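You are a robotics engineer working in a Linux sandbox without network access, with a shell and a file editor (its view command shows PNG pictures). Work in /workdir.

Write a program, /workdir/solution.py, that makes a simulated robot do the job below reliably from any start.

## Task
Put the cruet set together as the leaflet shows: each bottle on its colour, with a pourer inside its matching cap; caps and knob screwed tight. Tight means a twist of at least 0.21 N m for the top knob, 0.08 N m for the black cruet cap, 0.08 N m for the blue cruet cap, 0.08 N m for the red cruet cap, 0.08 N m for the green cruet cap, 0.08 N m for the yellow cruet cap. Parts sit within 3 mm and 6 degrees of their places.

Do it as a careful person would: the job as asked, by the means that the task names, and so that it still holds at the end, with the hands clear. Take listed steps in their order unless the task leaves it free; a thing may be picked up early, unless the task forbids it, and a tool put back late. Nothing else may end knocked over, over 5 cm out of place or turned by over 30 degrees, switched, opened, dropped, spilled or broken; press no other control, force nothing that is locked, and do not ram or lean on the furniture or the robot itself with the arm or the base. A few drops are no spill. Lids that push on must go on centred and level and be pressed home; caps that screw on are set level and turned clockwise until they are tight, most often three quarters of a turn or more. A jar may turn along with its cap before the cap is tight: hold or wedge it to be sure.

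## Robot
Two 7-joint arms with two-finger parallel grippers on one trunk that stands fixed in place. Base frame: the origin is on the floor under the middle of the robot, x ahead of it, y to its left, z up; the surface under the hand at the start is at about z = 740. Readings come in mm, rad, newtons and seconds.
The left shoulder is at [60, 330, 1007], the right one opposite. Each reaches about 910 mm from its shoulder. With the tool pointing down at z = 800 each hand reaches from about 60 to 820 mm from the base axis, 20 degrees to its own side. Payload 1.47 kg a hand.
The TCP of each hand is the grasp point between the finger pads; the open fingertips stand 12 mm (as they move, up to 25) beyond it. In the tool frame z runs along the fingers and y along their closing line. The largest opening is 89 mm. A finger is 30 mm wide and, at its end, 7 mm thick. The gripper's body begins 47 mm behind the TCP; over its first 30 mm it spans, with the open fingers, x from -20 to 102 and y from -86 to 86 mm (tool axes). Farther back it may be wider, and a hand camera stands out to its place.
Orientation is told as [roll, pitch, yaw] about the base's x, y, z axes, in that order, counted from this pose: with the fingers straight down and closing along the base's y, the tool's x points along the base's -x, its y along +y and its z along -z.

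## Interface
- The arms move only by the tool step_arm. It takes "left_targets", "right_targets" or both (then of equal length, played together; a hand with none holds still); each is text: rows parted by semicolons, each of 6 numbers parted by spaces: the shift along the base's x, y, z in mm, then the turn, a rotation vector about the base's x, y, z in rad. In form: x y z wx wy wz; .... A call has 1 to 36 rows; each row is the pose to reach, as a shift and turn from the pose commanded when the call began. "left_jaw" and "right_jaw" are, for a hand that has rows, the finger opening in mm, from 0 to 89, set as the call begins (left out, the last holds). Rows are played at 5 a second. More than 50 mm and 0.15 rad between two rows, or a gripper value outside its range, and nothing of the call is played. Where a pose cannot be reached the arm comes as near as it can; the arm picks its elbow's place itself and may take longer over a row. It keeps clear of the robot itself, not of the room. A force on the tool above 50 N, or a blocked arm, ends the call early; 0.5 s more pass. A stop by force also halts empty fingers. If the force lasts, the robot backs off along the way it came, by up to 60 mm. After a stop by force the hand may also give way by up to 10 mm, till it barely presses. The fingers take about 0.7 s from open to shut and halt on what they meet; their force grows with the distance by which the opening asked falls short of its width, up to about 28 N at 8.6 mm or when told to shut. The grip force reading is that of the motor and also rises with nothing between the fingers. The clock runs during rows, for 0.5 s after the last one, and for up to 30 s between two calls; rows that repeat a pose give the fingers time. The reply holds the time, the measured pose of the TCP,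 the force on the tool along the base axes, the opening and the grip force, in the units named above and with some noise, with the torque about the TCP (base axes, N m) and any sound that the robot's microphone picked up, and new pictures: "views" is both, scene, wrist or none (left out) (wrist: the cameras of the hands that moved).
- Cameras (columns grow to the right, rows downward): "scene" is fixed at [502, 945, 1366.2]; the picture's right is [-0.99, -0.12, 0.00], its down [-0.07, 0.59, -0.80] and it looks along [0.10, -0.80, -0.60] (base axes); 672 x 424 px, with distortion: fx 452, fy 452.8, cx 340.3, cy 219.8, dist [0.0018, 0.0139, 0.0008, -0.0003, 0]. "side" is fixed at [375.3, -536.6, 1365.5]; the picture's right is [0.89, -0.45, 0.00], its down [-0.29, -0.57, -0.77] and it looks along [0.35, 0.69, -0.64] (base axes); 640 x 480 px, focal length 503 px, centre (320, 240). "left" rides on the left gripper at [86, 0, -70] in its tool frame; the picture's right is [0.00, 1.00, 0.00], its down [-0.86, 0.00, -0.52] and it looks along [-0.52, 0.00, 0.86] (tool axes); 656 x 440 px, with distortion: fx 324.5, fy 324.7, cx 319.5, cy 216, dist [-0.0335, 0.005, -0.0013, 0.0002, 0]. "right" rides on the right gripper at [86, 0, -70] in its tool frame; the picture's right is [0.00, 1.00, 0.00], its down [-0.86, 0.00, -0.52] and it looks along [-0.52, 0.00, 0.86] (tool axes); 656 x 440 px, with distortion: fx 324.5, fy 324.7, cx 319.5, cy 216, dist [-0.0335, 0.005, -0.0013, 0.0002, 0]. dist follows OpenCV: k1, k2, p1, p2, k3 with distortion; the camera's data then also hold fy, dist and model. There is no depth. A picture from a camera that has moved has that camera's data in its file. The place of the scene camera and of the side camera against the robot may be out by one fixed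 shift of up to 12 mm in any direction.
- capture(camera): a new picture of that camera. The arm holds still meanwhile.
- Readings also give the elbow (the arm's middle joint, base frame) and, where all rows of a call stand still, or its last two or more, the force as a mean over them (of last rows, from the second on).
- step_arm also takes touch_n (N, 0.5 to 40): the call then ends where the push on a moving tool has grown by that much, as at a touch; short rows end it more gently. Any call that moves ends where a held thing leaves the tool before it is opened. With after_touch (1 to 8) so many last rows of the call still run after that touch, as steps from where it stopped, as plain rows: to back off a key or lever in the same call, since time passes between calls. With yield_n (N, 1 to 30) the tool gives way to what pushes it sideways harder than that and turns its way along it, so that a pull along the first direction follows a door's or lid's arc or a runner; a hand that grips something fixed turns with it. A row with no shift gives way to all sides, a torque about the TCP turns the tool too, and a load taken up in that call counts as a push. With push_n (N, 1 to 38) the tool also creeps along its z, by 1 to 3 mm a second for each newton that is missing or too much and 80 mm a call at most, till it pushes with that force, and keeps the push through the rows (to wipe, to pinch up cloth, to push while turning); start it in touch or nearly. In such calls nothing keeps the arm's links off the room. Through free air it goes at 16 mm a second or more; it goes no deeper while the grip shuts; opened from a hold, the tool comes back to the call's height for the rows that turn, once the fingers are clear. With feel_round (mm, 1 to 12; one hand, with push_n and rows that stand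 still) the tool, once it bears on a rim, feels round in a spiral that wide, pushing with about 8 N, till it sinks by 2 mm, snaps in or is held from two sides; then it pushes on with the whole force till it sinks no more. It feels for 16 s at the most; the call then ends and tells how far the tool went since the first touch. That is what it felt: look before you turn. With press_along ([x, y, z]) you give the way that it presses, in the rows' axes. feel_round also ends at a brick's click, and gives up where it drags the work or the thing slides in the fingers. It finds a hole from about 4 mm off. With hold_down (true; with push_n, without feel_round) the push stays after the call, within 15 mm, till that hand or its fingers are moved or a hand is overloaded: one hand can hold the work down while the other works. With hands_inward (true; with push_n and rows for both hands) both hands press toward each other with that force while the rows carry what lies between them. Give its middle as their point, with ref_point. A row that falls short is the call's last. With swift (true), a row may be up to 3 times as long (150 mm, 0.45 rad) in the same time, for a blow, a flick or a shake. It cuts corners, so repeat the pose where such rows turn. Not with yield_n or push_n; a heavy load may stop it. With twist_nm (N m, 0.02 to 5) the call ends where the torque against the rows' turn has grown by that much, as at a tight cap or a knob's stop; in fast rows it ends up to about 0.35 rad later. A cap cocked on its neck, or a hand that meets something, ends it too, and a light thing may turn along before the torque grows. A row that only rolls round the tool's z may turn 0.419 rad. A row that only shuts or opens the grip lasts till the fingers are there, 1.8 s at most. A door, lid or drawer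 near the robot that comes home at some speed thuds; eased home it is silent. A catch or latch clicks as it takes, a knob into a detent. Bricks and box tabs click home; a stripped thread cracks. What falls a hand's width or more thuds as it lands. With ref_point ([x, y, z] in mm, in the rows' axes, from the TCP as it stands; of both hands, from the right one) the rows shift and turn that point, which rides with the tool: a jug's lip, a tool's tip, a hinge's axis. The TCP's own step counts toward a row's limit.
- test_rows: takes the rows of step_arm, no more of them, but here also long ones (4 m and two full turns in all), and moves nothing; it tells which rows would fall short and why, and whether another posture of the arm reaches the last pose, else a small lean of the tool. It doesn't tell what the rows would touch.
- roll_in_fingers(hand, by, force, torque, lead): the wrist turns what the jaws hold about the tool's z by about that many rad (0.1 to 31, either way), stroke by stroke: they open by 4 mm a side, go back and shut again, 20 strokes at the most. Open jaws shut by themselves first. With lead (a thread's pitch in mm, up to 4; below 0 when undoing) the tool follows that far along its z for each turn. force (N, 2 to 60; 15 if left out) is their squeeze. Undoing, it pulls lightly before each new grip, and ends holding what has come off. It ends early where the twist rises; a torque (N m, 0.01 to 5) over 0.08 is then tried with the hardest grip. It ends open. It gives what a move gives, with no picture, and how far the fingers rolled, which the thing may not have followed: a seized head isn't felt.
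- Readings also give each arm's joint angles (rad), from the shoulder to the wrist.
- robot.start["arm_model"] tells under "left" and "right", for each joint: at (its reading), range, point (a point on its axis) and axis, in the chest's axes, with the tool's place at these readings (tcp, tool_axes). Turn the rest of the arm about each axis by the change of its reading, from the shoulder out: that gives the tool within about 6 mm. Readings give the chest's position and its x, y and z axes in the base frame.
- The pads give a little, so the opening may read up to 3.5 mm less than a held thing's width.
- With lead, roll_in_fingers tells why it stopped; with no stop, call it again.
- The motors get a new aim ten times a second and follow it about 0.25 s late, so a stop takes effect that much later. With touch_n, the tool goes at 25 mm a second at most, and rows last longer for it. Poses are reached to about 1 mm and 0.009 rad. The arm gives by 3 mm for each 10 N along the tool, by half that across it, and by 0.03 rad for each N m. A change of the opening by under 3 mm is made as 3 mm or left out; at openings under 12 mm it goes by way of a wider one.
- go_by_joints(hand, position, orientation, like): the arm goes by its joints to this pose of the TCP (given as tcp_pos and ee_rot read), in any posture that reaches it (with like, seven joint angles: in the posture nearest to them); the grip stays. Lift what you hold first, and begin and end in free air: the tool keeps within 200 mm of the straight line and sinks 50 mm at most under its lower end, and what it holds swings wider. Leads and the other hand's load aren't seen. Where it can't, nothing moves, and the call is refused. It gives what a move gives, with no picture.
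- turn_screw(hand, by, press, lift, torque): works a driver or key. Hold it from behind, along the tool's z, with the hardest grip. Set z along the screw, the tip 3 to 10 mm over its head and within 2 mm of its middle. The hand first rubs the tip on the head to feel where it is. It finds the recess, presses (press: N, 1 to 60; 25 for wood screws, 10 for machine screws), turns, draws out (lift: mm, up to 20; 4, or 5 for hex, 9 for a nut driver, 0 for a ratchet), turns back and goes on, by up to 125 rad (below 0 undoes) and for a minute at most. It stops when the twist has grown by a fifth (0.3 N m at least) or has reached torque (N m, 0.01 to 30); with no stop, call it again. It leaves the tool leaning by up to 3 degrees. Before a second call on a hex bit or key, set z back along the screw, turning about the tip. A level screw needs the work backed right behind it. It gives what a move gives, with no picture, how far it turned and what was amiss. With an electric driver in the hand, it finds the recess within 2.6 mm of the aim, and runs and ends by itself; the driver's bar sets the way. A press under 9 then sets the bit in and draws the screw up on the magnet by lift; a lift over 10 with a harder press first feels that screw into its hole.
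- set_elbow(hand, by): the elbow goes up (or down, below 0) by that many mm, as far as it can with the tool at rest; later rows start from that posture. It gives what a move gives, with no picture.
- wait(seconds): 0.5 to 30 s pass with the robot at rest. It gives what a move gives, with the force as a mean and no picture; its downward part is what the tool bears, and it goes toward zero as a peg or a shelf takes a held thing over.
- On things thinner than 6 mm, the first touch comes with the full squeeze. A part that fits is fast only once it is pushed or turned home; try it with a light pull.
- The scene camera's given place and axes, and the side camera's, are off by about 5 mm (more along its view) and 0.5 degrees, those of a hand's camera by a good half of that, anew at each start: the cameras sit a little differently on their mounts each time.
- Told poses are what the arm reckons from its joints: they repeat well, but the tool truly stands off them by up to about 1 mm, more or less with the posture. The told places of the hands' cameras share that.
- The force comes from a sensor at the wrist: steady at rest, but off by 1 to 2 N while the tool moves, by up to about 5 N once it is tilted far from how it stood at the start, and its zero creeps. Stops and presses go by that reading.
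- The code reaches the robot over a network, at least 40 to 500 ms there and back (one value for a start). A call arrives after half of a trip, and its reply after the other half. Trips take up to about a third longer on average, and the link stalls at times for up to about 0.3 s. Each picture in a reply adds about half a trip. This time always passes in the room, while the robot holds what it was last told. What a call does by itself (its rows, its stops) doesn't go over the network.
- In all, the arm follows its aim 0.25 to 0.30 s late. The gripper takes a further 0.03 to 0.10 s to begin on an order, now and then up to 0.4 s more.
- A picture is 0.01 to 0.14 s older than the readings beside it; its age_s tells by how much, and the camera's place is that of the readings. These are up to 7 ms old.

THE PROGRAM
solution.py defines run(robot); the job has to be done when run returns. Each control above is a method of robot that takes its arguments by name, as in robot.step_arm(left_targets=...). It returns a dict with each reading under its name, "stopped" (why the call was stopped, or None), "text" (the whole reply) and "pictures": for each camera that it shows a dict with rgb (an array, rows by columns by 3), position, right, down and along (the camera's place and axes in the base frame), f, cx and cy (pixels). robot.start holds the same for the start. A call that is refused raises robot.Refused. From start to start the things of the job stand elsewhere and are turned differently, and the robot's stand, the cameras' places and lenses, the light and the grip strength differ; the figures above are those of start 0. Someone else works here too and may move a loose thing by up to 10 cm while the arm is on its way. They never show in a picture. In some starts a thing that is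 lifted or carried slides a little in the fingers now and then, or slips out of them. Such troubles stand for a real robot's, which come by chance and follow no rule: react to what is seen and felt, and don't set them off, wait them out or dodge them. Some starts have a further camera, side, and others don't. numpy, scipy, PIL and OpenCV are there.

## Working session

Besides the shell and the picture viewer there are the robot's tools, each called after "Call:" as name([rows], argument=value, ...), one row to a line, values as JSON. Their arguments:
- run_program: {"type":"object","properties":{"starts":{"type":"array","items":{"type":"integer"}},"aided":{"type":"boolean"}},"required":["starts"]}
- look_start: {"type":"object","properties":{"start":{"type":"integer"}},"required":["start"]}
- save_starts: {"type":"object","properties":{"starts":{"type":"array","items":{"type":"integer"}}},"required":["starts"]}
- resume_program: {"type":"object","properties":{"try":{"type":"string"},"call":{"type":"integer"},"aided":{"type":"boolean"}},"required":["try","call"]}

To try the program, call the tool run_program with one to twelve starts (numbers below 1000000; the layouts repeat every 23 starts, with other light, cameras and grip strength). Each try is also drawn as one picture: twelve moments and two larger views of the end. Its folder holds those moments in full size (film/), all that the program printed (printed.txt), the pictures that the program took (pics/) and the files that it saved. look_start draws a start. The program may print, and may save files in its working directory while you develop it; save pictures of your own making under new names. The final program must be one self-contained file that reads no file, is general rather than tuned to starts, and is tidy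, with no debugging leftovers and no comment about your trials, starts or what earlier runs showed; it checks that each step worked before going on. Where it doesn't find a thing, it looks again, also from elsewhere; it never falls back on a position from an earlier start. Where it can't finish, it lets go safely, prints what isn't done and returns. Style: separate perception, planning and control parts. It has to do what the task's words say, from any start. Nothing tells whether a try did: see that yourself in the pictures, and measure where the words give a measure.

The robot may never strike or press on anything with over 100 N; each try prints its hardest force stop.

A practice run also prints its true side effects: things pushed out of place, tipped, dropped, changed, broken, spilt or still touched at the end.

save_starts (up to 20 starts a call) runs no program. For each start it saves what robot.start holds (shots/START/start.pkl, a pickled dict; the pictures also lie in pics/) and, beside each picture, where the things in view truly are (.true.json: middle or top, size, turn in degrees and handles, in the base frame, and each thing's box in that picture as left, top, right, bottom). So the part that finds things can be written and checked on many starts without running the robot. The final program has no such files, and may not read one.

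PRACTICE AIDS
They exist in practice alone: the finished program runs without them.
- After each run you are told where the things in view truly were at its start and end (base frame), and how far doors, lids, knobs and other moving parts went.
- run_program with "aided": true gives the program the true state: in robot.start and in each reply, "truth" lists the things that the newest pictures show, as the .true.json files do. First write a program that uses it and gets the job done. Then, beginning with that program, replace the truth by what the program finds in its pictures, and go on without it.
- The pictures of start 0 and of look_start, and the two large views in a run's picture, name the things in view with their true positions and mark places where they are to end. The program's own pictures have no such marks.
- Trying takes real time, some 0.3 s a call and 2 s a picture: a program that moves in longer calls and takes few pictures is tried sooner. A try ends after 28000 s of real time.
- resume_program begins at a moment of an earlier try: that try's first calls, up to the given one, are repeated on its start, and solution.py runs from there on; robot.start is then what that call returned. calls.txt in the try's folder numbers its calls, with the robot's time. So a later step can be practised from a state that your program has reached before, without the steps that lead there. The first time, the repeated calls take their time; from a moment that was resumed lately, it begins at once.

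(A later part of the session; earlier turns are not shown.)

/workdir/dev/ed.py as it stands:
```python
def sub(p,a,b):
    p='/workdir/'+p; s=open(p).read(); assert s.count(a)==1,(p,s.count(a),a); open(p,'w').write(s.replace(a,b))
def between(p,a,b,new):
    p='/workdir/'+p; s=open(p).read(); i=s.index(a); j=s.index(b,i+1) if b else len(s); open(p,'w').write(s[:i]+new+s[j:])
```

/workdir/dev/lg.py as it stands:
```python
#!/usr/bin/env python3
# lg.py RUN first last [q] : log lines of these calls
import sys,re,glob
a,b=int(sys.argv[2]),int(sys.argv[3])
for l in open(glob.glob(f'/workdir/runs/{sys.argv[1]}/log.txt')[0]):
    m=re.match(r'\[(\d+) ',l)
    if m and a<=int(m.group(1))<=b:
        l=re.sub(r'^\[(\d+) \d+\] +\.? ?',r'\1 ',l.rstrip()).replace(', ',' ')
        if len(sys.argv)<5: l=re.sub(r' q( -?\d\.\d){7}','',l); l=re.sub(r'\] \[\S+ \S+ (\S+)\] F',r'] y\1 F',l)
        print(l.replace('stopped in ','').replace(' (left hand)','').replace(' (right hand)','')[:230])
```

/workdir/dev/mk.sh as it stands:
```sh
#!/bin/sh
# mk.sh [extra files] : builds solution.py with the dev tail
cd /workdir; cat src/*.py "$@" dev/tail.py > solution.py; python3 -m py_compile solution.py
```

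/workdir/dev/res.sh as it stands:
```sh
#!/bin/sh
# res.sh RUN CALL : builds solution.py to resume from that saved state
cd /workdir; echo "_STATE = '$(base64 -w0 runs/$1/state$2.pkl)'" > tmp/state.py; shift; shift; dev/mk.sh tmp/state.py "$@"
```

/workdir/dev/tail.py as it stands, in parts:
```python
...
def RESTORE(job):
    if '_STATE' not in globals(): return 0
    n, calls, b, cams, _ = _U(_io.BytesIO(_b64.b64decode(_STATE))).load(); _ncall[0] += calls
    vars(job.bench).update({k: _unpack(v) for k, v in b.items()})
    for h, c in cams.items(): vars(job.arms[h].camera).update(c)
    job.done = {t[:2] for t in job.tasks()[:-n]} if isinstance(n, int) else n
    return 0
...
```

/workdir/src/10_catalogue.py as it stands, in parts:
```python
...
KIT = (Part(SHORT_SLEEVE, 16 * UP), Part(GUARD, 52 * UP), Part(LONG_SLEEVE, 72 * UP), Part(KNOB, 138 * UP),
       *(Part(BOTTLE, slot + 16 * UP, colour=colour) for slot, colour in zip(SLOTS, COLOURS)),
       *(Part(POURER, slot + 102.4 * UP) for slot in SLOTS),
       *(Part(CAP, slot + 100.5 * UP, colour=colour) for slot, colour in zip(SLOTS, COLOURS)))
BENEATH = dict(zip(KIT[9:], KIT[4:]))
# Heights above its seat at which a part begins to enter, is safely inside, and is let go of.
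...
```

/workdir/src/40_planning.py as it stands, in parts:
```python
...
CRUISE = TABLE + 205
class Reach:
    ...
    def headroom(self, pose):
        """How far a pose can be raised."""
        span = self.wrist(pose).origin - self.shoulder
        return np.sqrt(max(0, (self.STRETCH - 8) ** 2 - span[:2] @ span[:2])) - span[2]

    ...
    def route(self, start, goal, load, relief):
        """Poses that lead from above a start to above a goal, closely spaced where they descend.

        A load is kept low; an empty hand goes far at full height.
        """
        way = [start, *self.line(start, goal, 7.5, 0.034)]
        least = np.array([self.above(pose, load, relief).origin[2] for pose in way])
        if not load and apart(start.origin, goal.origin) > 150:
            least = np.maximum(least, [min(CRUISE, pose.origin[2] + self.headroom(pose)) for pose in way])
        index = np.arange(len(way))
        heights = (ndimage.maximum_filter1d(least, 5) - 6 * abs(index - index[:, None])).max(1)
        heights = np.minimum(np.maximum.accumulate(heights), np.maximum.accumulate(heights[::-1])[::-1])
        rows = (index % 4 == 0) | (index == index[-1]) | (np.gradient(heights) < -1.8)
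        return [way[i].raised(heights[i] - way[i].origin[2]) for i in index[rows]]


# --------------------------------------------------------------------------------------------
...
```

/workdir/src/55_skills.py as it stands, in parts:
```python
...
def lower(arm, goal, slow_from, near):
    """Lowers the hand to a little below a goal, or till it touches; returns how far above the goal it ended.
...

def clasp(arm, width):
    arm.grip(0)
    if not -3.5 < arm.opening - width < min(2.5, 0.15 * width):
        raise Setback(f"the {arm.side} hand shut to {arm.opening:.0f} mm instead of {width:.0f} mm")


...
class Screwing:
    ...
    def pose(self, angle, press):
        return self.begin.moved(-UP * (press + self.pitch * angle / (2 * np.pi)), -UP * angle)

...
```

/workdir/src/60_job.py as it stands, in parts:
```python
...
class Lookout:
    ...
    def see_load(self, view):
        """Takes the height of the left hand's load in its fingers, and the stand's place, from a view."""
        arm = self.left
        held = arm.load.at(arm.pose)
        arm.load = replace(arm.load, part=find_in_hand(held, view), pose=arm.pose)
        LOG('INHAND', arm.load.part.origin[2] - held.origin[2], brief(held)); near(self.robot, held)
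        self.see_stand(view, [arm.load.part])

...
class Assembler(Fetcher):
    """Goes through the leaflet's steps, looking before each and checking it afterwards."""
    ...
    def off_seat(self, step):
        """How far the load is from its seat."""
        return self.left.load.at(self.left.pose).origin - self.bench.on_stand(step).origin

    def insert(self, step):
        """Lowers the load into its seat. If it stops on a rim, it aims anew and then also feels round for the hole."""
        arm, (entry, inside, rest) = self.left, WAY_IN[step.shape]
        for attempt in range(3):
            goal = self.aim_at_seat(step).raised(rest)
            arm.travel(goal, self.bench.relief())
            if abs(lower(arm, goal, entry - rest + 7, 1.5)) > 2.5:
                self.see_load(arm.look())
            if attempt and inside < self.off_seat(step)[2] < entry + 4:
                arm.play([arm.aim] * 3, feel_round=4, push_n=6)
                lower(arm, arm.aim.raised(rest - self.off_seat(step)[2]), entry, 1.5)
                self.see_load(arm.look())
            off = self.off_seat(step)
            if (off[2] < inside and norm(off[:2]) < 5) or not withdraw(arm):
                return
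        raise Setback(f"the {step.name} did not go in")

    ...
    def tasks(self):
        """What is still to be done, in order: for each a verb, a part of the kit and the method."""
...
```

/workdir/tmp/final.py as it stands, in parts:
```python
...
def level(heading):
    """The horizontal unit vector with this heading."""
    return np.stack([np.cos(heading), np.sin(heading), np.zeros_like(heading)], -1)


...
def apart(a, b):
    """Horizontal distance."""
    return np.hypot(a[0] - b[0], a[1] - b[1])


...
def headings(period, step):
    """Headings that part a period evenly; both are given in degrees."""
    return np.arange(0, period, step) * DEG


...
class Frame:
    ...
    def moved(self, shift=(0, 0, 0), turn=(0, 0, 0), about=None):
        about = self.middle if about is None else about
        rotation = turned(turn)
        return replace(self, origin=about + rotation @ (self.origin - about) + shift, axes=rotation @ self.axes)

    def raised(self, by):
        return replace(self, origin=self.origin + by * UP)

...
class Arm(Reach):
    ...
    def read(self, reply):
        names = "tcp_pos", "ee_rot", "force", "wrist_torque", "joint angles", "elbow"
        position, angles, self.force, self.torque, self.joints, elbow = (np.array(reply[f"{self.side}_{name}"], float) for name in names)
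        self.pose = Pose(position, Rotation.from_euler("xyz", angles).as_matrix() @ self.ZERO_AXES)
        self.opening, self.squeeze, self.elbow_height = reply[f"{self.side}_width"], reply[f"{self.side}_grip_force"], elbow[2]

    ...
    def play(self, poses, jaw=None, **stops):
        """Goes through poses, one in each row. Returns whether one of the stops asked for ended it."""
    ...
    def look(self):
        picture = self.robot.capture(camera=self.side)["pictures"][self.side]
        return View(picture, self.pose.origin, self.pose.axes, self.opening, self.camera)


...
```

```bash
cd /workdir; dev/lg.py 032_start15 501 508 q | cut -c1-260; echo; dev/lg.py 032_start14 1068 1080 | cut -c1-170; echo; dev/lg.py 032_start14 852 872 | cut -c1-170; echo;  dev/lg.py 032_start16 742 758 | cut -c1-190;  grep -h "SURVEY" runs/032_start16/log.txt | tail -1
```

```text
501 l 1  [450.5 283.3 913.2] [0.002 0.005 -2.58] F [-0.1 -0.3 0.4] T [0.05 -0.02 -0.02] w 0.0 q -0.1 -0.2 0.2 2.4 0.0 0.9 0.6
501 PROUD 0.4000096332629255
501 ==== FIT pourer
502 l 14  [330.0 520.4 970.4] [0.0 0.0 -2.531] F [0.4 -0.3 0.5] T [0.06 0.06 -0.01] w 0.0 q -0.4 -0.5 -0.2 2.5 -0.1 1.1 0.1
503 test every row is in reach
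504 r 24 jaw=89 [705.7 -53.5 929.4] [-0.002 0.0 2.784] F [0.3 0.3 -0.6] T [-0.05 0.05 0.01] w 88.7 q 0.3 1.1 0.3 0.4 -0.2 1.6 0.8 ['right hand out of reach approached as far as the arm can: row 23 (row 23: the arm is stretched; sh
504 PRINT Setback on trying to fit the pourer: the right arm fell short of a pose
505 l 1 jaw=8 [330.2 520.1 970.3] [0.0 0.0 -2.532] F [0.2 -0.4 0.5] T [0.07 0.02 -0.02] w 8.2 q -0.4 -0.5 -0.2 2.5 -0.1 1.1 0.1
506 r 24  [329.4 -520.1 969.9] [0.004 0.0 2.529] F [0.4 0.3 -0.5] T [-0.04 0.07 0.01] w 88.7 q -0.3 -0.5 -0.2 2.5 -0.1 1.1 0.1
507 r 9 jaw=89 [411.3 -302.3 948.9] [-0.005 0.63 -3.068] F [0.1 0.3 -0.8] T [-0.08 -0.08 0.0] w 88.7 q 0.1 -0.8 0.0 3.0 0.0 0.3 -0.0
508 view 82

1068 l 1  [433.1 262.7 885.4] y-0.7 F [-2.3 -0.6 7.4] T [0.15 0.14 0.04] w 30.8
1069 l 33 twist_nm=0.054 [433.0 262.7 885.4] y-0.716 F [-0.4 -1.0 0.8] T [0.1 0.0 -0.05] w 30.8 ['row 2: the torque grew by the amount asked']
1070 l 2  [433.6 262.9 885.3] y-0.764 F [-2.7 -1.2 7.4] T [0.15 0.17 0.12] w 30.8
1071 l 2  [433.9 262.9 885.3] y-0.827 F [-3.1 -1.1 7.2] T [0.09 0.09 0.14] w 30.8
1072 l 2  [434.1 263.0 885.3] y-0.89 F [-3.2 -2.5 7.4] T [0.07 0.07 0.16] w 30.8
1073 l 2  [434.1 262.9 885.2] y-0.948 F [-3.6 -1.5 7.6] T [0.11 0.1 0.16] w 30.8
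1074 l 2  [434.1 262.9 885.4] y-1.003 F [-3.7 -1.4 7.7] T [0.13 0.1 0.16] w 30.8
1075 l 2  [433.9 262.9 885.3] y-1.061 F [-3.1 -2.7 7.4] T [0.06 0.13 0.34] w 30.8
1076 l 1 jaw=38 [432.9 263.0 884.8] y-1.07 F [0.1 -1.0 0.6] T [0.15 0.01 0.03] w 38.0
1076 BORNE 0.31000000000000005
1077 l 5  [433.7 263.2 911.8] y-1.068 F [0.1 -0.9 0.4] T [0.14 0.01 0.03] w 38.0
1078 l 1 jaw=0 [433.7 263.2 911.7] y-1.07 F [0.0 -1.0 0.5] T [0.15 -0.01 0.03] w 0.0
1079 l 15 touch_n=2.5 [433.3 263.3 897.5] y-1.07 F [0.0 -0.8 1.2] T [0.13 0.02 0.02] w 0.0 ['row 14: TOUCH']
1080 l 1  [432.8 262.8 917.5] y-1.07 F [0.1 -1.0 0.7] T [0.15 0.02 0.03] w 0.0
1080 PROUD -0.0999999964218432

852 l 1 jaw=0 [405.3 59.8 784.6] y2.489 F [0.2 -0.8 0.8] T [0.11 -0.01 0.02] w 30.8
853 l 4  [405.1 59.5 792.3] y2.489 F [0.1 -0.9 0.6] T [0.13 0.01 0.01] w 30.8
854 l 15  [434.6 323.3 962.2] y-3.086 F [0.1 -0.9 0.6] T [0.12 -0.01 0.02] w 30.8
855 view 129
855 INHAND 0.0 black cap(434.7,323.4,917.5 t0 h40.7 s0.71)
855 STAND stand(422.3,321.0,740.0 t0 h76.6 s0.70) stand(421.7,321.0,740.0 t0 h76.5 s0.80)
855 NECK [0.6 0.3] 0.5632325879344515
856 l 6  [479.7 326.2 950.4] y-3.088 F [0.2 -1.1 0.6] T [0.14 0.01 0.01] w 30.8
857 l 1 touch_n=4 [480.3 326.0 919.2] y-3.088 F [0.1 -0.9 0.5] T [0.13 -0.01 0.01] w 30.8
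858 l 27 touch_n=2.5 [479.5 325.7 890.9] y-3.088 F [0.4 -0.9 0.8] T [0.12 0.0 0.01] w 30.8 ['row 25: TOUCH']
859 l 1 jaw=38.8 [479.5 325.7 890.8] y-3.088 F [0.1 -1.0 0.7] T [0.13 0.0 0.02] w 38.9
860 l 7  [479.4 326.1 890.8] y-0.847 F [0.1 -1.0 0.7] T [0.14 0.0 0.01] w 38.9
861 l 1 jaw=0 [479.4 326.1 890.8] y-0.848 F [0.1 -1.0 0.8] T [0.17 -0.02 0.01] w 30.4
862 l 1  [479.9 326.1 890.8] y-0.848 F [-1.5 -1.0 6.2] T [0.13 0.14 0.01] w 30.4
863 l 19 twist_nm=0.06 [480.3 325.3 890.2] y-1.318 F [0.1 -1.3 1.2] T [0.06 0.03 0.01] w 30.4 ['row 4: the torque grew by the amount asked']
864 l 1 jaw=38 [480.2 326.5 890.3] y-1.32 F [0.1 -0.9 0.7] T [0.13 -0.01 0.02] w 38.3
865 l 2  [479.0 326.9 930.5] y-1.32 F [0.0 -0.8 0.6] T [0.13 -0.02 0.01] w 38.3
866 l 14 jaw=89 [444.9 323.1 945.1] y-3.065 F [0.1 -0.9 0.5] T [0.14 0.01 0.01] w 88.7
867 view 130
867 STAND stand(422.5,321.0,740.0 t0 h76.2 s0.63) stand(421.7,320.9,740.0 t0 h76.4 s0.75)
868 l 6  [479.9 326.2 945.1] y-3.063 F [0.1 -0.8 0.8] T [0.12 0.0 0.02] w 88.7
869 l 1 jaw=0 [479.7 326.2 945.1] y-3.063 F [0.1 -0.9 0.7] T [0.12 0.0 0.01] w 0.0
870 l 1 touch_n=4 [479.4 326.0 911.2] y-3.063 F [0.0 -0.9 0.8] T [0.13 -0.02 0.02] w 0.0
871 l 15 touch_n=2.5 [480.0 326.0 903.1] y-3.063 F [0.0 -0.8 1.2] T [0.12 -0.01 0.01] w 0.0 ['row 9: TOUCH']
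872 l 1  [479.8 325.8 923.4] y-3.063 F [0.4 -1.0 1.1] T [0.15 0.04 0.02] w 0.0
872 PROUD 5.5000038513820755
872 ==== TIGHTEN yellow cap

742 r 4  [739.0 -195.8 801.9] y-2.881 F [-0.2 0.0 -0.3] T [-0.04 -0.07 0.04] w 30.7
743 r 18  [396.3 -7.6 831.5] y-2.442 F [-0.1 -0.3 -0.4] T [0.0 -0.05 0.03] w 30.7
744 r 1 touch_n=4 [396.6 -7.9 799.5] y-2.442 F [-0.2 0.0 -0.3] T [-0.03 -0.05 0.03] w 30.7
745 r 17 touch_n=2.5 [397.2 -7.2 783.6] y-2.442 F [-0.2 -0.3 0.3] T [0.01 -0.06 0.04] w 30.7 ['row 16: TOUCH']
746 r 1 jaw=42.7 [396.2 -7.5 783.7] y-2.442 F [0.1 -0.1 0.0] T [-0.02 -0.02 0.04] w 42.9
747 r 28  [329.7 -520.3 970.2] y2.529 F [-0.2 0.1 -0.1] T [-0.01 -0.02 0.02] w 42.9
748 test every row is in reach
749 l 23 jaw=89 [381.3 54.1 945.3] y0.792 F [0.0 0.8 0.0] T [-0.14 0.0 -0.01] w 88.8
750 l 4 touch_n=4 [380.7 54.4 839.9] y0.794 F [-0.3 0.8 0.1] T [-0.14 -0.03 -0.01] w 88.8
751 view 112
752 l 13 jaw=89 [380.7 15.4 840.1] y2.354 F [-0.4 0.7 0.0] T [-0.13 -0.04 -0.01] w 88.8
753 view 113
753 INSPECT yellow cap(400.8,-4.3,740.2 t0 h25.1 s0.88) -> yellow cap(399.2,-4.6,740.0 t1 h-0.2 s0.83)
754 test every row is in reach
754 GRASP left 7.3 43 [399.7  -4.6 784.4  -0.8   0.   -0. ] final
755 l 8 jaw=43 [399.8 -4.9 813.1] y2.353 F [-0.3 0.8 0.1] T [-0.13 -0.03 -0.01] w 42.9
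756 l 6 touch_n=4 [399.8 -4.5 783.9] y2.353 F [-0.2 0.8 -0.1] T [-0.13 -0.02 -0.01] w 42.9
757 l 1 jaw=0 [399.8 -4.6 784.1] y2.353 F [-0.2 0.8 0.0] T [-0.14 -0.03 -0.01] w 0.0
757 PRINT Setback on trying to fit the yellow cap: the left hand shut to 0 mm instead of 31 mm
758 l 1 jaw=8 [399.9 -4.6 784.1] y2.353 F [-0.2 0.7 -0.1] T [-0.12 -0.02 0.0] w 8.1
[784 1619] SURVEY stand(420.6,201.5,740.0 t0 h-113.8 s0.73) 2 2 yellow cap(316.6,-28.0,739.6 t1 h0.0 s0.88) black cap(538.3,-203.8,749.7 t1 h-0.1 s0.68)
```

```bash
cd /workdir; cat > tmp/e.py <<'EOF'
exec(open('/workdir/dev/ed.py').read())
between('src/40_planning.py','''        if not load and apart(start.origin, goal.origin) > 150:''','''        heights = np.minimum(np.maximum.accumulate''','''        index = np.arange(len(way))
        slope = 6 * abs(index - index[:, None])
        heights = (ndimage.maximum_filter1d(least, 5) - slope).max(1)
        if not load and apart(start.origin, goal.origin) > 150:
            ceiling = np.array([min(CRUISE, pose.origin[2] + self.headroom(pose)) for pose in way])
            heights = np.maximum(heights, (ceiling + slope).min(1))
''')
sub('src/55_skills.py','''def clasp(arm, width):''','''def jiggle(arm):
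    """Circles closely under a light push, so that a load that has caught on a slight edge slips past it."""
    pushing = arm.aim.raised(-1.5)
    arm.play([pushing.moved(radius * level(heading)) for radius in (0.5, 0.9) for heading in headings(360, 45)] + [pushing])


def clasp(arm, width):''')
sub('src/60_job.py','''            if abs(lower(arm, goal, entry - rest + 7, 1.5)) > 2.5:
                self.see_load(arm.look())
            if attempt and inside < self.off_seat(step)[2] < entry + 4:
''','''            height = lower(arm, goal, entry - rest + 7, 1.5)
            if step in ON_ROD and height > 2.5:
                jiggle(arm)
                height = lower(arm, goal, entry, 1.5)
            if abs(height) > 2.5:
                self.see_load(arm.look())
            if attempt and inside < self.off_seat(step)[2] < entry + 4:
''')
sub('src/10_catalogue.py','''BENEATH = dict''','''ON_ROD = KIT[:3]
BENEATH = dict''')
EOF
python3 tmp/e.py; cat > tmp/o1.py <<'EOF'

def run(robot):
    job = Assembler(robot); RESTORE(job); b = job.bench
    for verb, step, method in job.tasks()[:4]: method(step)
EOF
dev/res.sh 032_start12 86 tmp/o1.py
```

```text
(no output)
```

Call:
resume_program(try="032_start12", call=86)

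```text
start 12: the program ran to its end; ended at 332 s after 77 calls; force stops 0; side effects: none; picture: runs/033_start12/film.png
truly, at the start (base frame, mm): cruet stand middle [585.0, 150.0, 815.0], turned -90.0 degrees; short sleeve middle [492.0, 484.0, 768.0], turned -90.0 degrees; long sleeve middle [509.0, 549.0, 773.0], turned 20.0 degrees; ring guard middle [674.0, 357.0, 760.0], turned -15.0 degrees; black banded cruet middle [642.0, -73.0, 798.0], turned 147.0 degrees; pourer middle [514.0, -128.0, 763.0], turned -171.0 degrees; blue banded cruet middle [557.0, 7.0, 798.0], turned 92.0 degrees; pourer middle [591.0, -139.0, 763.0], turned -5.0 degrees; red banded cruet middle [740.0, 91.0, 788.0], turned 178.0 degrees; pourer middle [633.0, -180.0, 763.0], turned 3.0 degrees; green banded cruet middle [565.0, -95.0, 798.0], turned -90.0 degrees; pourer middle [707.0, -162.0, 763.0], turned 65.0 degrees; yellow banded cruet middle [649.0, 9.0, 798.0], turned 26.0 degrees; pourer middle [550.0, -239.0, 763.0], turned -68.0 degrees; top knob middle [510.0, 325.0, 763.0], turned 90.0 degrees; black cruet cap middle [732.0, -48.0, 766.0], turned -35.0 degrees
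truly, at the end (base frame, mm): cruet stand middle [400.0, 150.0, 815.0], turned -95.0 degrees; short sleeve middle [400.0, 151.0, 774.0], turned -123.0 degrees; long sleeve middle [400.0, 150.0, 845.0], turned -57.0 degrees; ring guard middle [399.0, 145.0, 802.0], turned -22.0 degrees; black banded cruet middle [642.0, -73.0, 798.0], turned 147.0 degrees; pourer middle [514.0, -128.0, 763.0], turned -171.0 degrees; blue banded cruet middle [557.0, 7.0, 798.0], turned 92.0 degrees; pourer middle [591.0, -139.0, 763.0], turned -5.0 degrees; red banded cruet middle [740.0, 91.0, 788.0], turned 178.0 degrees; pourer middle [633.0, -180.0, 763.0], turned 3.0 degrees; green banded cruet middle [565.0, -95.0, 798.0], turned -90.0 degrees; pourer middle [707.0, -162.0, 763.0], turned 65.0 degrees; yellow banded cruet middle [649.0, 9.0, 798.0], turned 26.0 degrees; pourer middle [550.0, -239.0, 763.0], turned -68.0 degrees; top knob middle [510.0, 325.0, 763.0], turned 90.0 degrees; black cruet cap middle [732.0, -48.0, 766.0], turned -35.0 degrees
```

```bash
cd /workdir; dev/lg.py 033_start12 100 110 | cut -c1-170; dev/lg.py 033_start12 145 160 | cut -c1-170; dev/sm.py '033*'
```

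```text
100 view 2
100 INHAND 0.0 short sleeve(361.1,170.0,910.3 t0 h-49.0 s0.77)
100 STAND stand(401.4,150.1,740.0 t0 h-112.3 s0.94) stand(401.4,150.1,740.0 t0 h-112.3 s0.93)
101 l 7  [401.0 149.7 951.4] y2.67 F [-0.1 0.6 -0.5] T [-0.09 0.0 0.0] w 17.6
102 l 1 touch_n=4 [402.3 149.7 944.8] y2.672 F [0.1 0.6 -0.2] T [-0.09 0.01 -0.01] w 17.6
103 l 36 touch_n=2.5 [401.9 149.9 924.4] y2.672 F [-0.2 0.7 -0.1] T [-0.09 0.0 0.0] w 17.2 ['row 17: TOUCH']
104 l 36 touch_n=5 [401.8 150.0 924.2] y2.672 F [0.1 0.8 -0.2] T [-0.1 0.04 0.0] w 17.2 ['row 3: TOUCH']
105 l 17  [402.0 150.2 923.1] y2.672 F [-0.2 0.6 -0.1] T [-0.03 0.06 -0.01] w 17.2
106 l 36 touch_n=2.5 [401.0 150.1 875.8] y2.672 F [0.2 0.4 -0.3] T [-0.06 0.03 -0.01] w 17.2
107 l 23 touch_n=2.5 [401.3 150.4 847.6] y2.672 F [0.0 0.8 -0.1] T [-0.1 0.01 0.0] w 17.2
108 view 3
108 INHAND 0.0 short sleeve(401.0,150.4,800.1 t0 h-49.4 s0.77)
108 STAND stand(401.2,150.0,740.0 t0 h-112.3 s0.94) stand(401.2,150.0,740.0 t0 h-112.3 s0.93)
109 l 1 jaw=25.2 [401.3 150.4 847.6] y2.672 F [0.0 0.5 -0.1] T [-0.06 0.0 0.0] w 25.6
110 l 4  [400.9 149.8 929.2] y2.672 F [-0.1 1.0 -0.5] T [-0.15 -0.02 -0.01] w 25.6
145 l 6 jaw=29.7 [509.2 549.4 845.2] y-2.752 F [0.3 0.4 0.4] T [-0.06 0.05 -0.01] w 29.5
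146 l 6 touch_n=4 [508.7 550.0 810.3] y-2.752 F [0.5 1.0 -0.3] T [-0.14 0.07 -0.01] w 29.5
147 l 1 jaw=0 [509.2 550.0 810.6] y-2.744 F [0.4 0.7 -0.2] T [-0.09 0.05 -0.01] w 17.2
148 l 4  [509.0 549.9 818.8] y-2.744 F [0.0 0.4 -0.2] T [-0.05 0.0 -0.02] w 17.2
149 l 20  [356.7 149.5 980.5] y-3.136 F [0.1 0.7 -0.2] T [-0.1 0.01 0.0] w 17.2
150 view 13
150 INHAND 0.0 long sleeve(356.6,149.3,910.0 t0 h-22.2 s0.85)
150 STAND stand(401.5,150.1,740.0 t0 h-112.3 s0.77) stand(401.5,150.1,740.0 t0 h-112.3 s0.81)
151 l 9  [402.0 149.8 974.1] y2.204 F [0.1 0.4 -0.2] T [-0.06 0.02 -0.01] w 17.2
152 l 1 touch_n=4 [402.1 149.6 967.2] y2.204 F [-0.1 0.8 0.1] T [-0.1 -0.02 0.0] w 17.2
153 l 36 touch_n=2.5 [402.2 149.7 947.6] y2.206 F [0.3 0.9 -0.1] T [-0.12 0.04 -0.01] w 17.2 ['row 17: TOUCH']
154 l 36 touch_n=5 [401.8 149.8 901.3] y2.206 F [-0.3 0.6 0.0] T [-0.08 -0.05 -0.01] w 17.2
155 l 19 touch_n=5 [401.7 149.7 882.6] y2.204 F [-0.3 0.7 0.4] T [-0.1 -0.05 -0.01] w 17.2 ['row 18: TOUCH']
156 l 1 jaw=25.2 [401.7 149.7 882.5] y2.204 F [0.0 0.6 -0.1] T [-0.09 0.0 -0.01] w 25.2
157 l 2  [401.5 150.0 929.4] y2.204 F [0.5 0.7 0.2] T [-0.09 0.05 -0.02] w 25.2
158 l 5 jaw=89 [370.5 166.6 945.0] y2.658 F [0.3 0.7 -0.3] T [-0.1 0.03 -0.02] w 88.8
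159 view 14
159 STAND stand(401.5,150.0,740.0 t0 h-112.3 s0.76) stand(401.5,150.0,740.0 t0 h-112.4 s0.82)
160 l 7 jaw=31.7 [402.1 150.2 928.9] y2.658 F [-0.1 0.6 0.3] T [-0.08 -0.02 -0.01] w 31.9

033_start12 |112 guard h G0.1 |137 long h END 163 332 cpu 5
```

```bash
cd /workdir; dev/mk.sh
```

```text
(no output)
```

Call:
run_program(starts=[92,93,94,95,96,97,98,99,102])

```text
start 92: the program ran to its end; ended at 2372 s after 1063 calls; force stops 0; side effects: none; picture: runs/034_start92/film.png
truly, at the start (base frame, mm): cruet stand middle [645.0, 214.0, 815.0], turned 3.0 degrees; short sleeve middle [483.0, 530.0, 768.0], turned -117.0 degrees; long sleeve middle [553.0, 571.0, 773.0], turned -62.0 degrees; ring guard middle [678.0, 412.0, 760.0], turned -87.0 degrees; black banded cruet middle [690.0, -69.0, 798.0], turned -43.0 degrees; pourer middle [456.0, -80.0, 753.0], turned -46.0 degrees; blue banded cruet middle [509.0, 32.0, 798.0], turned -87.0 degrees; pourer middle [748.0, -162.0, 763.0], turned -131.0 degrees; red banded cruet middle [683.0, 34.0, 798.0], turned 61.0 degrees; pourer middle [601.0, -48.0, 763.0], turned -7.0 degrees; green banded cruet middle [560.0, -164.0, 798.0], turned -109.0 degrees; pourer middle [797.0, -61.0, 750.0], turned 154.0 degrees; yellow banded cruet middle [606.0, 63.0, 798.0], turned -41.0 degrees; pourer middle [762.0, -102.0, 763.0], turned -141.0 degrees; top knob middle [510.0, 375.0, 763.0], turned 90.0 degrees; black cruet cap middle [441.0, -179.0, 755.0], turned -83.0 degrees
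truly, at the end (base frame, mm): cruet stand middle [423.0, 212.0, 815.0], turned 77.0 degrees; short sleeve middle [423.0, 212.0, 774.0], turned -93.0 degrees; long sleeve middle [423.0, 212.0, 845.0], turned -39.0 degrees; ring guard middle [418.0, 210.0, 802.0], turned -67.0 degrees; black banded cruet middle [479.0, 200.0, 804.0], turned 9.0 degrees; pourer middle [454.0, 263.0, 855.0], turned 44.0 degrees; blue banded cruet middle [453.0, 263.0, 804.0], turned -15.0 degrees; pourer middle [428.0, 154.0, 855.0], turned -44.0 degrees; red banded cruet middle [384.0, 256.0, 804.0], turned -170.0 degrees; pourer middle [384.0, 256.0, 855.0], turned 97.0 degrees; green banded cruet middle [370.0, 190.0, 804.0], turned -19.0 degrees; pourer middle [479.0, 200.0, 855.0], turned 79.0 degrees; yellow banded cruet middle [428.0, 154.0, 804.0], turned 9.0 degrees; pourer middle [371.0, 190.0, 855.0], turned -48.0 degrees; top knob middle [423.0, 212.0, 891.0], turned 131.0 degrees; black cruet cap middle [479.0, 200.0, 857.0], turned 45.0 degrees
The cruet set is assembled.

start 93: the program ran to its end; ended at 2576 s after 1047 calls; force stops 0; side effects: none; picture: runs/034_start93/film.png
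truly, at the start (base frame, mm): cruet stand middle [609.0, 264.0, 815.0], turned -88.0 degrees; short sleeve middle [547.0, 625.0, 758.0], turned -65.0 degrees; long sleeve middle [477.0, 590.0, 783.0], turned -110.0 degrees; ring guard middle [649.0, 495.0, 760.0], turned -90.0 degrees; black banded cruet middle [497.0, -22.0, 798.0], turned -99.0 degrees; pourer middle [528.0, -86.0, 763.0], turned 171.0 degrees; blue banded cruet middle [533.0, 174.0, 761.0], turned -157.0 degrees; pourer middle [571.0, 32.0, 763.0], turned -5.0 degrees; red banded cruet middle [739.0, 116.0, 798.0], turned 103.0 degrees; pourer middle [683.0, -118.0, 763.0], turned -179.0 degrees; green banded cruet middle [731.0, -19.0, 798.0], turned 73.0 degrees; pourer middle [429.0, 36.0, 750.0], turned 99.0 degrees; yellow banded cruet middle [641.0, 79.0, 798.0], turned 145.0 degrees; pourer middle [596.0, -21.0, 763.0], turned -54.0 degrees; top knob middle [510.0, 425.0, 763.0], turned 90.0 degrees; black cruet cap middle [555.0, -133.0, 766.0], turned 90.0 degrees
truly, at the end (base frame, mm): cruet stand middle [401.0, 290.0, 815.0], turned -67.0 degrees; short sleeve middle [401.0, 291.0, 774.0], turned -88.0 degrees; long sleeve middle [400.0, 291.0, 845.0], turned -94.0 degrees; ring guard middle [396.0, 288.0, 802.0], turned -66.0 degrees; black banded cruet middle [349.0, 267.0, 804.0], turned -59.0 degrees; blue banded cruet middle [407.0, 233.0, 804.0], turned 25.0 degrees; pourer middle [407.0, 233.0, 855.0], turned 20.0 degrees; red banded cruet middle [459.0, 278.0, 804.0], turned 130.0 degrees; green banded cruet middle [430.0, 341.0, 804.0], turned 127.0 degrees; pourer middle [349.0, 267.0, 855.0], turned 150.0 degrees; yellow banded cruet middle [361.0, 335.0, 804.0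], turned 139.0 degrees; top knob middle [401.0, 290.0, 891.0], turned 73.0 degrees; black cruet cap middle [349.0, 267.0, 857.0], turned 135.0 degrees; blue cruet cap middle [407.0, 233.0, 857.0], turned 130.0 degrees; red cruet cap middle [459.0, 278.0, 857.0], turned -155.0 degrees; green cruet cap middle [430.0, 341.0, 857.0], turned -96.0 degrees
The cruet set is assembled.

start 94: the program ran to its end; ended at 2325 s after 1112 calls; force stops 0; side effects: none; picture: runs/034_start94/film.png
truly, at the start (base frame, mm): cruet stand middle [593.0, 252.0, 815.0], turned -93.0 degrees; short sleeve middle [455.0, 640.0, 758.0], turned -13.0 degrees; long sleeve middle [534.0, 625.0, 773.0], turned 49.0 degrees; ring guard middle [667.0, 568.0, 760.0], turned 180.0 degrees; black banded cruet middle [665.0, 5.0, 798.0], turned -90.0 degrees; pourer middle [805.0, -3.0, 750.0], turned -69.0 degrees; blue banded cruet middle [542.0, 76.0, 798.0], turned 77.0 degrees; pourer middle [434.0, -30.0, 750.0], turned 146.0 degrees; red banded cruet middle [739.0, 191.0, 788.0], turned -148.0 degrees; pourer middle [636.0, -48.0, 763.0], turned -34.0 degrees; green banded cruet middle [565.0, 5.0, 798.0], turned -90.0 degrees; pourer middle [722.0, -19.0, 763.0], turned -59.0 degrees; yellow banded cruet middle [624.0, 108.0, 798.0], turned -58.0 degrees; pourer middle [710.0, -67.0, 763.0], turned 92.0 degrees; top knob middle [510.0, 425.0, 763.0], turned 90.0 degrees; black cruet cap middle [441.0, -135.0, 755.0], turned 96.0 degrees
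truly, at the end (base frame, mm): cruet stand middle [412.0, 242.0, 815.0], turned -67.0 degrees; short sleeve middle [413.0, 242.0, 774.0], turned -37.0 degrees; long sleeve middle [412.0, 241.0, 845.0], turned 46.0 degrees; ring guard middle [415.0, 246.0, 802.0], turned 149.0 degrees; black banded cruet middle [359.0, 217.0, 804.0], turned -70.0 degrees; pourer middle [358.0, 217.0, 855.0], turned -158.0 degrees; blue banded cruet middle [419.0, 185.0, 804.0], turned 123.0 degrees; pourer middle [373.0, 285.0, 855.0], turned 100.0 degrees; red banded cruet middle [469.0, 229.0, 804.0], turned -150.0 degrees; pourer middle [419.0, 185.0, 855.0], turned 12.0 degrees; green banded cruet middle [441.0, 292.0, 804.0], turned -43.0 degrees; pourer middle [469.0, 229.0, 855.0], turned -36.0 degrees; yellow banded cruet middle [373.0, 285.0, 804.0], turned -113.0 degrees; pourer middle [441.0, 292.0, 855.0], turned 117.0 degrees; top knob middle [412.0, 242.0, 891.0], turned 70.0 degrees; black cruet cap middle [359.0, 217.0, 857.0], turned 156.0 degrees
Setback on trying to make ready for the short sleeve: the stand is not where it was
The cruet set is assembled.

start 95: the program ran to its end; ended at 2251 s after 1048 calls; force stops 0; side effects: none; picture: runs/034_start95/film.png
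truly, at the start (base frame, mm): cruet stand middle [591.0, 204.0, 815.0], turned -91.0 degrees; short sleeve middle [563.0, 588.0, 749.0], turned -1.0 degrees; long sleeve middle [529.0, 570.0, 773.0], turned 149.0 degrees; ring guard middle [667.0, 409.0, 760.0], turned -6.0 degrees; black banded cruet middle [713.0, -63.0, 798.0], turned -23.0 degrees; pourer middle [696.0, -8.0, 763.0], turned -139.0 degrees; blue banded cruet middle [515.0, 30.0, 798.0], turned -90.0 degrees; pourer middle [517.0, -53.0, 763.0], turned 90.0 degrees; red banded cruet middle [726.0, 95.0, 788.0], turned -91.0 degrees; pourer middle [609.0, -196.0, 763.0], turned -4.0 degrees; green banded cruet middle [568.0, -55.0, 798.0], turned 108.0 degrees; pourer middle [675.0, -120.0, 763.0], turned -90.0 degrees; yellow banded cruet middle [649.0, 66.0, 798.0], turned -1.0 degrees; pourer middle [623.0, -73.0, 763.0], turned 85.0 degrees; top knob middle [533.0, 372.0, 763.0], turned -172.0 degrees; black cruet cap middle [555.0, -183.0, 766.0], turned 90.0 degrees
truly, at the end (base frame, mm): cruet stand middle [401.0, 213.0, 815.0], turned -67.0 degrees; short sleeve middle [402.0, 214.0, 774.0], turned 109.0 degrees; long sleeve middle [402.0, 214.0, 845.0], turned 146.0 degrees; ring guard middle [402.0, 208.0, 802.0], turned 6.0 degrees; black banded cruet middle [349.0, 191.0, 804.0], turned 25.0 degrees; blue banded cruet middle [407.0, 155.0, 804.0], turned -147.0 degrees; pourer middle [407.0, 155.0, 855.0], turned 42.0 degrees; red banded cruet middle [458.0, 200.0, 804.0], turned -121.0 degrees; green banded cruet middle [432.0, 265.0, 804.0], turned 164.0 degrees; pourer middle [349.0, 190.0, 855.0], turned -46.0 degrees; yellow banded cruet middle [363.0, 257.0, 804.0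], turned -39.0 degrees; pourer middle [458.0, 200.0, 855.0], turned 87.0 degrees; top knob middle [401.0, 213.0, 891.0], turned 172.0 degrees; black cruet cap middle [349.0, 191.0, 857.0], turned 146.0 degrees; blue cruet cap middle [407.0, 155.0, 857.0], turned 145.0 degrees; red cruet cap middle [458.0, 200.0, 857.0], turned 103.0 degrees
The cruet set is assembled.

start 96: the program ran to its end; ended at 2413 s after 1091 calls; force stops 0; side effects: none; picture: runs/034_start96/film.png
truly, at the start (base frame, mm): cruet stand middle [591.0, 159.0, 815.0], turned -85.0 degrees; short sleeve middle [629.0, 529.0, 749.0], turned 178.0 degrees; long sleeve middle [581.0, 524.0, 773.0], turned -65.0 degrees; ring guard middle [649.0, 395.0, 760.0], turned -90.0 degrees; black banded cruet middle [665.0, -86.0, 798.0], turned -88.0 degrees; pourer middle [742.0, -210.0, 763.0], turned 177.0 degrees; blue banded cruet middle [554.0, 14.0, 798.0], turned 10.0 degrees; pourer middle [708.0, -147.0, 763.0], turned -51.0 degrees; red banded cruet middle [745.0, 103.0, 788.0], turned -92.0 degrees; pourer middle [458.0, -137.0, 753.0], turned -173.0 degrees; green banded cruet middle [511.0, -94.0, 798.0], turned 101.0 degrees; pourer middle [653.0, -148.0, 763.0], turned -155.0 degrees; yellow banded cruet middle [644.0, 1.0, 798.0], turned 49.0 degrees; pourer middle [590.0, -107.0, 763.0], turned -4.0 degrees; top knob middle [510.0, 325.0, 763.0], turned 90.0 degrees; black cruet cap middle [438.0, -73.0, 755.0], turned -78.0 degrees
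truly, at the end (base frame, mm): cruet stand middle [403.0, 155.0, 815.0], turned -67.0 degrees; short sleeve middle [403.0, 155.0, 774.0], turned -142.0 degrees; long sleeve middle [403.0, 155.0, 845.0], turned -80.0 degrees; ring guard middle [400.0, 159.0, 802.0], turned -139.0 degrees; black banded cruet middle [351.0, 131.0, 804.0], turned -73.0 degrees; pourer middle [351.0, 131.0, 855.0], turned -161.0 degrees; blue banded cruet middle [409.0, 98.0, 804.0], turned -29.0 degrees; pourer middle [363.0, 199.0, 855.0], turned -26.0 degrees; red banded cruet middle [460.0, 142.0, 804.0], turned -93.0 degrees; green banded cruet middle [432.0, 206.0, 804.0], turned 169.0 degrees; pourer middle [432.0, 206.0, 855.0], turned -45.0 degrees; yellow banded cruet middle [364.0, 199.0, 804.0], turned 23.0 degrees; pourer middle [460.0, 142.0, 855.0], turned 9.0 degrees; top knob middle [403.0, 155.0, 891.0], turned 76.0 degrees; black cruet cap middle [351.0, 131.0, 857.0], turned -157.0 degrees; blue cruet cap middle [409.0, 98.0, 857.0], turned 109.0 degrees
The cruet set is assembled.

start 97: the program ran to its end; ended at 2271 s after 1045 calls; force stops 0; side effects: none; picture: runs/034_start97/film.png
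truly, at the start (base frame, mm): cruet stand middle [608.0, 261.0, 815.0], turned -5.0 degrees; short sleeve middle [505.0, 508.0, 768.0], turned -41.0 degrees; long sleeve middle [569.0, 635.0, 773.0], turned -96.0 degrees; ring guard middle [634.0, 493.0, 760.0], turned 90.0 degrees; black banded cruet middle [665.0, 5.0, 798.0], turned -90.0 degrees; pourer middle [617.0, 19.0, 763.0], turned -128.0 degrees; blue banded cruet middle [553.0, 99.0, 798.0], turned -156.0 degrees; pourer middle [487.0, 31.0, 763.0], turned 155.0 degrees; red banded cruet middle [701.0, 101.0, 798.0], turned -54.0 degrees; pourer middle [723.0, 30.0, 763.0], turned -27.0 degrees; green banded cruet middle [565.0, 5.0, 798.0], turned -90.0 degrees; pourer middle [573.0, -76.0, 763.0], turned -26.0 degrees; yellow banded cruet middle [629.0, 105.0, 798.0], turned 174.0 degrees; pourer middle [761.0, 36.0, 763.0], turned -2.0 degrees; top knob middle [510.0, 425.0, 763.0], turned 90.0 degrees; black cruet cap middle [519.0, -100.0, 766.0], turned -172.0 degrees
truly, at the end (base frame, mm): cruet stand middle [403.0, 254.0, 815.0], turned 77.0 degrees; short sleeve middle [403.0, 254.0, 774.0], turned -7.0 degrees; long sleeve middle [403.0, 254.0, 845.0], turned -55.0 degrees; ring guard middle [406.0, 259.0, 802.0], turned 149.0 degrees; black banded cruet middle [460.0, 241.0, 804.0], turned -122.0 degrees; pourer middle [364.0, 299.0, 855.0], turned -17.0 degrees; blue banded cruet middle [433.0, 304.0, 804.0], turned -92.0 degrees; pourer middle [434.0, 304.0, 855.0], turned -130.0 degrees; red banded cruet middle [364.0, 299.0, 804.0], turned 57.0 degrees; pourer middle [409.0, 197.0, 855.0], turned 28.0 degrees; green banded cruet middle [351.0, 231.0, 804.0], turned -2.0 degrees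; pourer middle [351.0, 231.0, 855.0], turned 81.0 degrees; yellow banded cruet middle [409.0, 197.0, 804.0], turned -146.0 degrees; pourer middle [460.0, 241.0, 855.0], turned -42.0 degrees; top knob middle [403.0, 254.0, 891.0], turned 122.0 degrees; black cruet cap middle [460.0, 241.0, 857.0], turned -135.0 degrees
Setback on trying to fit the yellow cap: the left hand shut to 0 mm instead of 31 mm
The cruet set is assembled.

start 98: the program ran to its end; ended at 2396 s after 1116 calls; force stops 0; side effects: none; picture: runs/034_start98/film.png
truly, at the start (base frame, mm): cruet stand middle [572.0, 102.0, 815.0], turned 75.0 degrees; short sleeve middle [672.0, 304.0, 768.0], turned 103.0 degrees; long sleeve middle [557.0, 378.0, 783.0], turned -97.0 degrees; ring guard middle [687.0, 455.0, 760.0], turned 70.0 degrees; black banded cruet middle [686.0, -132.0, 798.0], turned 130.0 degrees; pourer middle [768.0, -142.0, 763.0], turned 173.0 degrees; blue banded cruet middle [565.0, -70.0, 798.0], turned -90.0 degrees; pourer middle [584.0, -237.0, 763.0], turned -121.0 degrees; red banded cruet middle [779.0, 96.0, 788.0], turned 59.0 degrees; pourer middle [538.0, -167.0, 763.0], turned 106.0 degrees; green banded cruet middle [615.0, -145.0, 798.0], turned -90.0 degrees; pourer middle [704.0, -210.0, 763.0], turned 178.0 degrees; yellow banded cruet middle [695.0, -56.0, 798.0], turned -155.0 degrees; pourer middle [792.0, -190.0, 763.0], turned -9.0 degrees; top knob middle [560.0, 275.0, 763.0], turned 90.0 degrees; black cruet cap middle [646.0, -200.0, 766.0], turned -62.0 degrees
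truly, at the end (base frame, mm): cruet stand middle [426.0, 101.0, 815.0], turned 149.0 degrees; short sleeve middle [427.0, 101.0, 774.0], turned 159.0 degrees; ring guard middle [432.0, 99.0, 802.0], turned 77.0 degrees; black banded cruet middle [457.0, 152.0, 804.0], turned -133.0 degrees; pourer middle [484.0, 87.0, 855.0], turned -108.0 degrees; blue banded cruet middle [389.0, 143.0, 804.0], turned -12.0 degrees; pourer middle [374.0, 79.0, 855.0], turned 6.0 degrees; red banded cruet middle [374.0, 79.0, 804.0], turned 123.0 degrees; pourer middle [390.0, 144.0, 855.0], turned -164.0 degrees; green banded cruet middle [432.0, 44.0, 804.0], turned 26.0 degrees; pourer middle [432.0, 44.0, 855.0], turned -48.0 degrees; yellow banded cruet middle [485.0, 88.0, 804.0], turned -122.0 degrees; pourer middle [457.0, 152.0, 855.0], turned 97.0 degrees; top knob middle [426.0, 101.0, 891.0], turned 133.0 degrees; black cruet cap middle [457.0, 152.0, 857.0], turned 43.0 degrees; blue cruet cap middle [389.0, 143.0, 857.0], turned 126.0 degrees
The cruet set is assembled.

start 99: the program ran to its end; ended at 2341 s after 1057 calls; force stops 0; side effects: none; picture: runs/034_start99/film.png
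truly, at the start (base frame, mm): cruet stand middle [639.0, 200.0, 815.0], turned -101.0 degrees; short sleeve middle [500.0, 557.0, 768.0], turned -87.0 degrees; long sleeve middle [457.0, 587.0, 773.0], turned 140.0 degrees; ring guard middle [649.0, 537.0, 760.0], turned 1.0 degrees; black banded cruet middle [558.0, -204.0, 798.0], turned 120.0 degrees; pourer middle [648.0, -85.0, 763.0], turned -15.0 degrees; blue banded cruet middle [515.0, 30.0, 798.0], turned -90.0 degrees; pourer middle [613.0, -39.0, 763.0], turned -40.0 degrees; red banded cruet middle [676.0, 32.0, 798.0], turned -66.0 degrees; pourer middle [753.0, -18.0, 763.0], turned -117.0 degrees; green banded cruet middle [522.0, -74.0, 798.0], turned 174.0 degrees; pourer middle [570.0, -48.0, 763.0], turned 175.0 degrees; yellow banded cruet middle [615.0, 30.0, 798.0], turned -90.0 degrees; pourer middle [747.0, -81.0, 763.0], turned 107.0 degrees; top knob middle [510.0, 375.0, 763.0], turned 90.0 degrees; black cruet cap middle [584.0, -130.0, 766.0], turned 121.0 degrees
truly, at the end (base frame, mm): cruet stand middle [423.0, 204.0, 815.0], turned -67.0 degrees; short sleeve middle [423.0, 204.0, 774.0], turned -80.0 degrees; long sleeve middle [423.0, 204.0, 845.0], turned 152.0 degrees; ring guard middle [423.0, 198.0, 802.0], turned 5.0 degrees; black banded cruet middle [371.0, 180.0, 804.0], turned 168.0 degrees; blue banded cruet middle [430.0, 146.0, 804.0], turned 8.0 degrees; red banded cruet middle [480.0, 192.0, 804.0], turned -20.0 degrees; pourer middle [385.0, 247.0, 855.0], turned -90.0 degrees; green banded cruet middle [453.0, 255.0, 804.0], turned -128.0 degrees; pourer middle [430.0, 146.0, 855.0], turned -81.0 degrees; yellow banded cruet middle [385.0, 247.0, 804.0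], turned -87.0 degrees; pourer middle [371.0, 180.0, 855.0], turned 154.0 degrees; top knob middle [423.0, 204.0, 891.0], turned 83.0 degrees; black cruet cap middle [371.0, 180.0, 857.0], turned -176.0 degrees; blue cruet cap middle [430.0, 146.0, 857.0], turned -124.0 degrees; red cruet cap middle [480.0, 192.0, 857.0], turned 168.0 degrees
Setback on trying to make ready for the short sleeve: the stand is not where it was
The cruet set is assembled.

start 102: the program ran to its end; ended at 2099 s after 1054 calls; force stops 0; side effects: none; picture: runs/034_start102/film.png
truly, at the start (base frame, mm): cruet stand middle [586.0, 315.0, 815.0], turned -91.0 degrees; short sleeve middle [482.0, 680.0, 758.0], turned -138.0 degrees; long sleeve middle [473.0, 557.0, 783.0], turned -120.0 degrees; ring guard middle [648.0, 654.0, 760.0], turned 73.0 degrees; black banded cruet middle [690.0, -54.0, 798.0], turned 122.0 degrees; pourer middle [724.0, 26.0, 763.0], turned -105.0 degrees; blue banded cruet middle [515.0, 130.0, 798.0], turned -90.0 degrees; pourer middle [468.0, 83.0, 763.0], turned 176.0 degrees; red banded cruet middle [751.0, 191.0, 788.0], turned -69.0 degrees; pourer middle [475.0, -3.0, 763.0], turned 176.0 degrees; green banded cruet middle [540.0, 60.0, 798.0], turned -159.0 degrees; pourer middle [779.0, 53.0, 751.0], turned -74.0 degrees; yellow banded cruet middle [615.0, 130.0, 798.0], turned -90.0 degrees; pourer middle [673.0, 4.0, 763.0], turned 104.0 degrees; top knob middle [631.0, 463.0, 763.0], turned -124.0 degrees; black cruet cap middle [666.0, 96.0, 766.0], turned -93.0 degrees
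truly, at the end (base frame, mm): cruet stand middle [428.0, 319.0, 815.0], turned -67.0 degrees; short sleeve middle [428.0, 319.0, 774.0], turned -166.0 degrees; long sleeve middle [428.0, 319.0, 845.0], turned -121.0 degrees; ring guard middle [433.0, 318.0, 802.0], turned 77.0 degrees; black banded cruet middle [376.0, 296.0, 804.0], turned 177.0 degrees; pourer middle [389.0, 363.0, 855.0], turned -75.0 degrees; blue banded cruet middle [434.0, 262.0, 804.0], turned -8.0 degrees; pourer middle [434.0, 263.0, 855.0], turned -92.0 degrees; red banded cruet middle [486.0, 307.0, 804.0], turned -50.0 degrees; pourer middle [486.0, 307.0, 855.0], turned -130.0 degrees; green banded cruet middle [457.0, 370.0, 804.0], turned -136.0 degrees; pourer middle [376.0, 296.0, 855.0], turned -168.0 degrees; yellow banded cruet middle [389.0, 363.0, 804.0], turned -91.0 degrees; pourer middle [457.0, 370.0, 855.0], turned 127.0 degrees; top knob middle [428.0, 319.0, 891.0], turned -128.0 degrees; black cruet cap middle [376.0, 296.0, 857.0], turned -68.0 degrees
Setback on trying to fit the blue cap: the blue cap sat tight on the mat
The cruet set is assembled.
```

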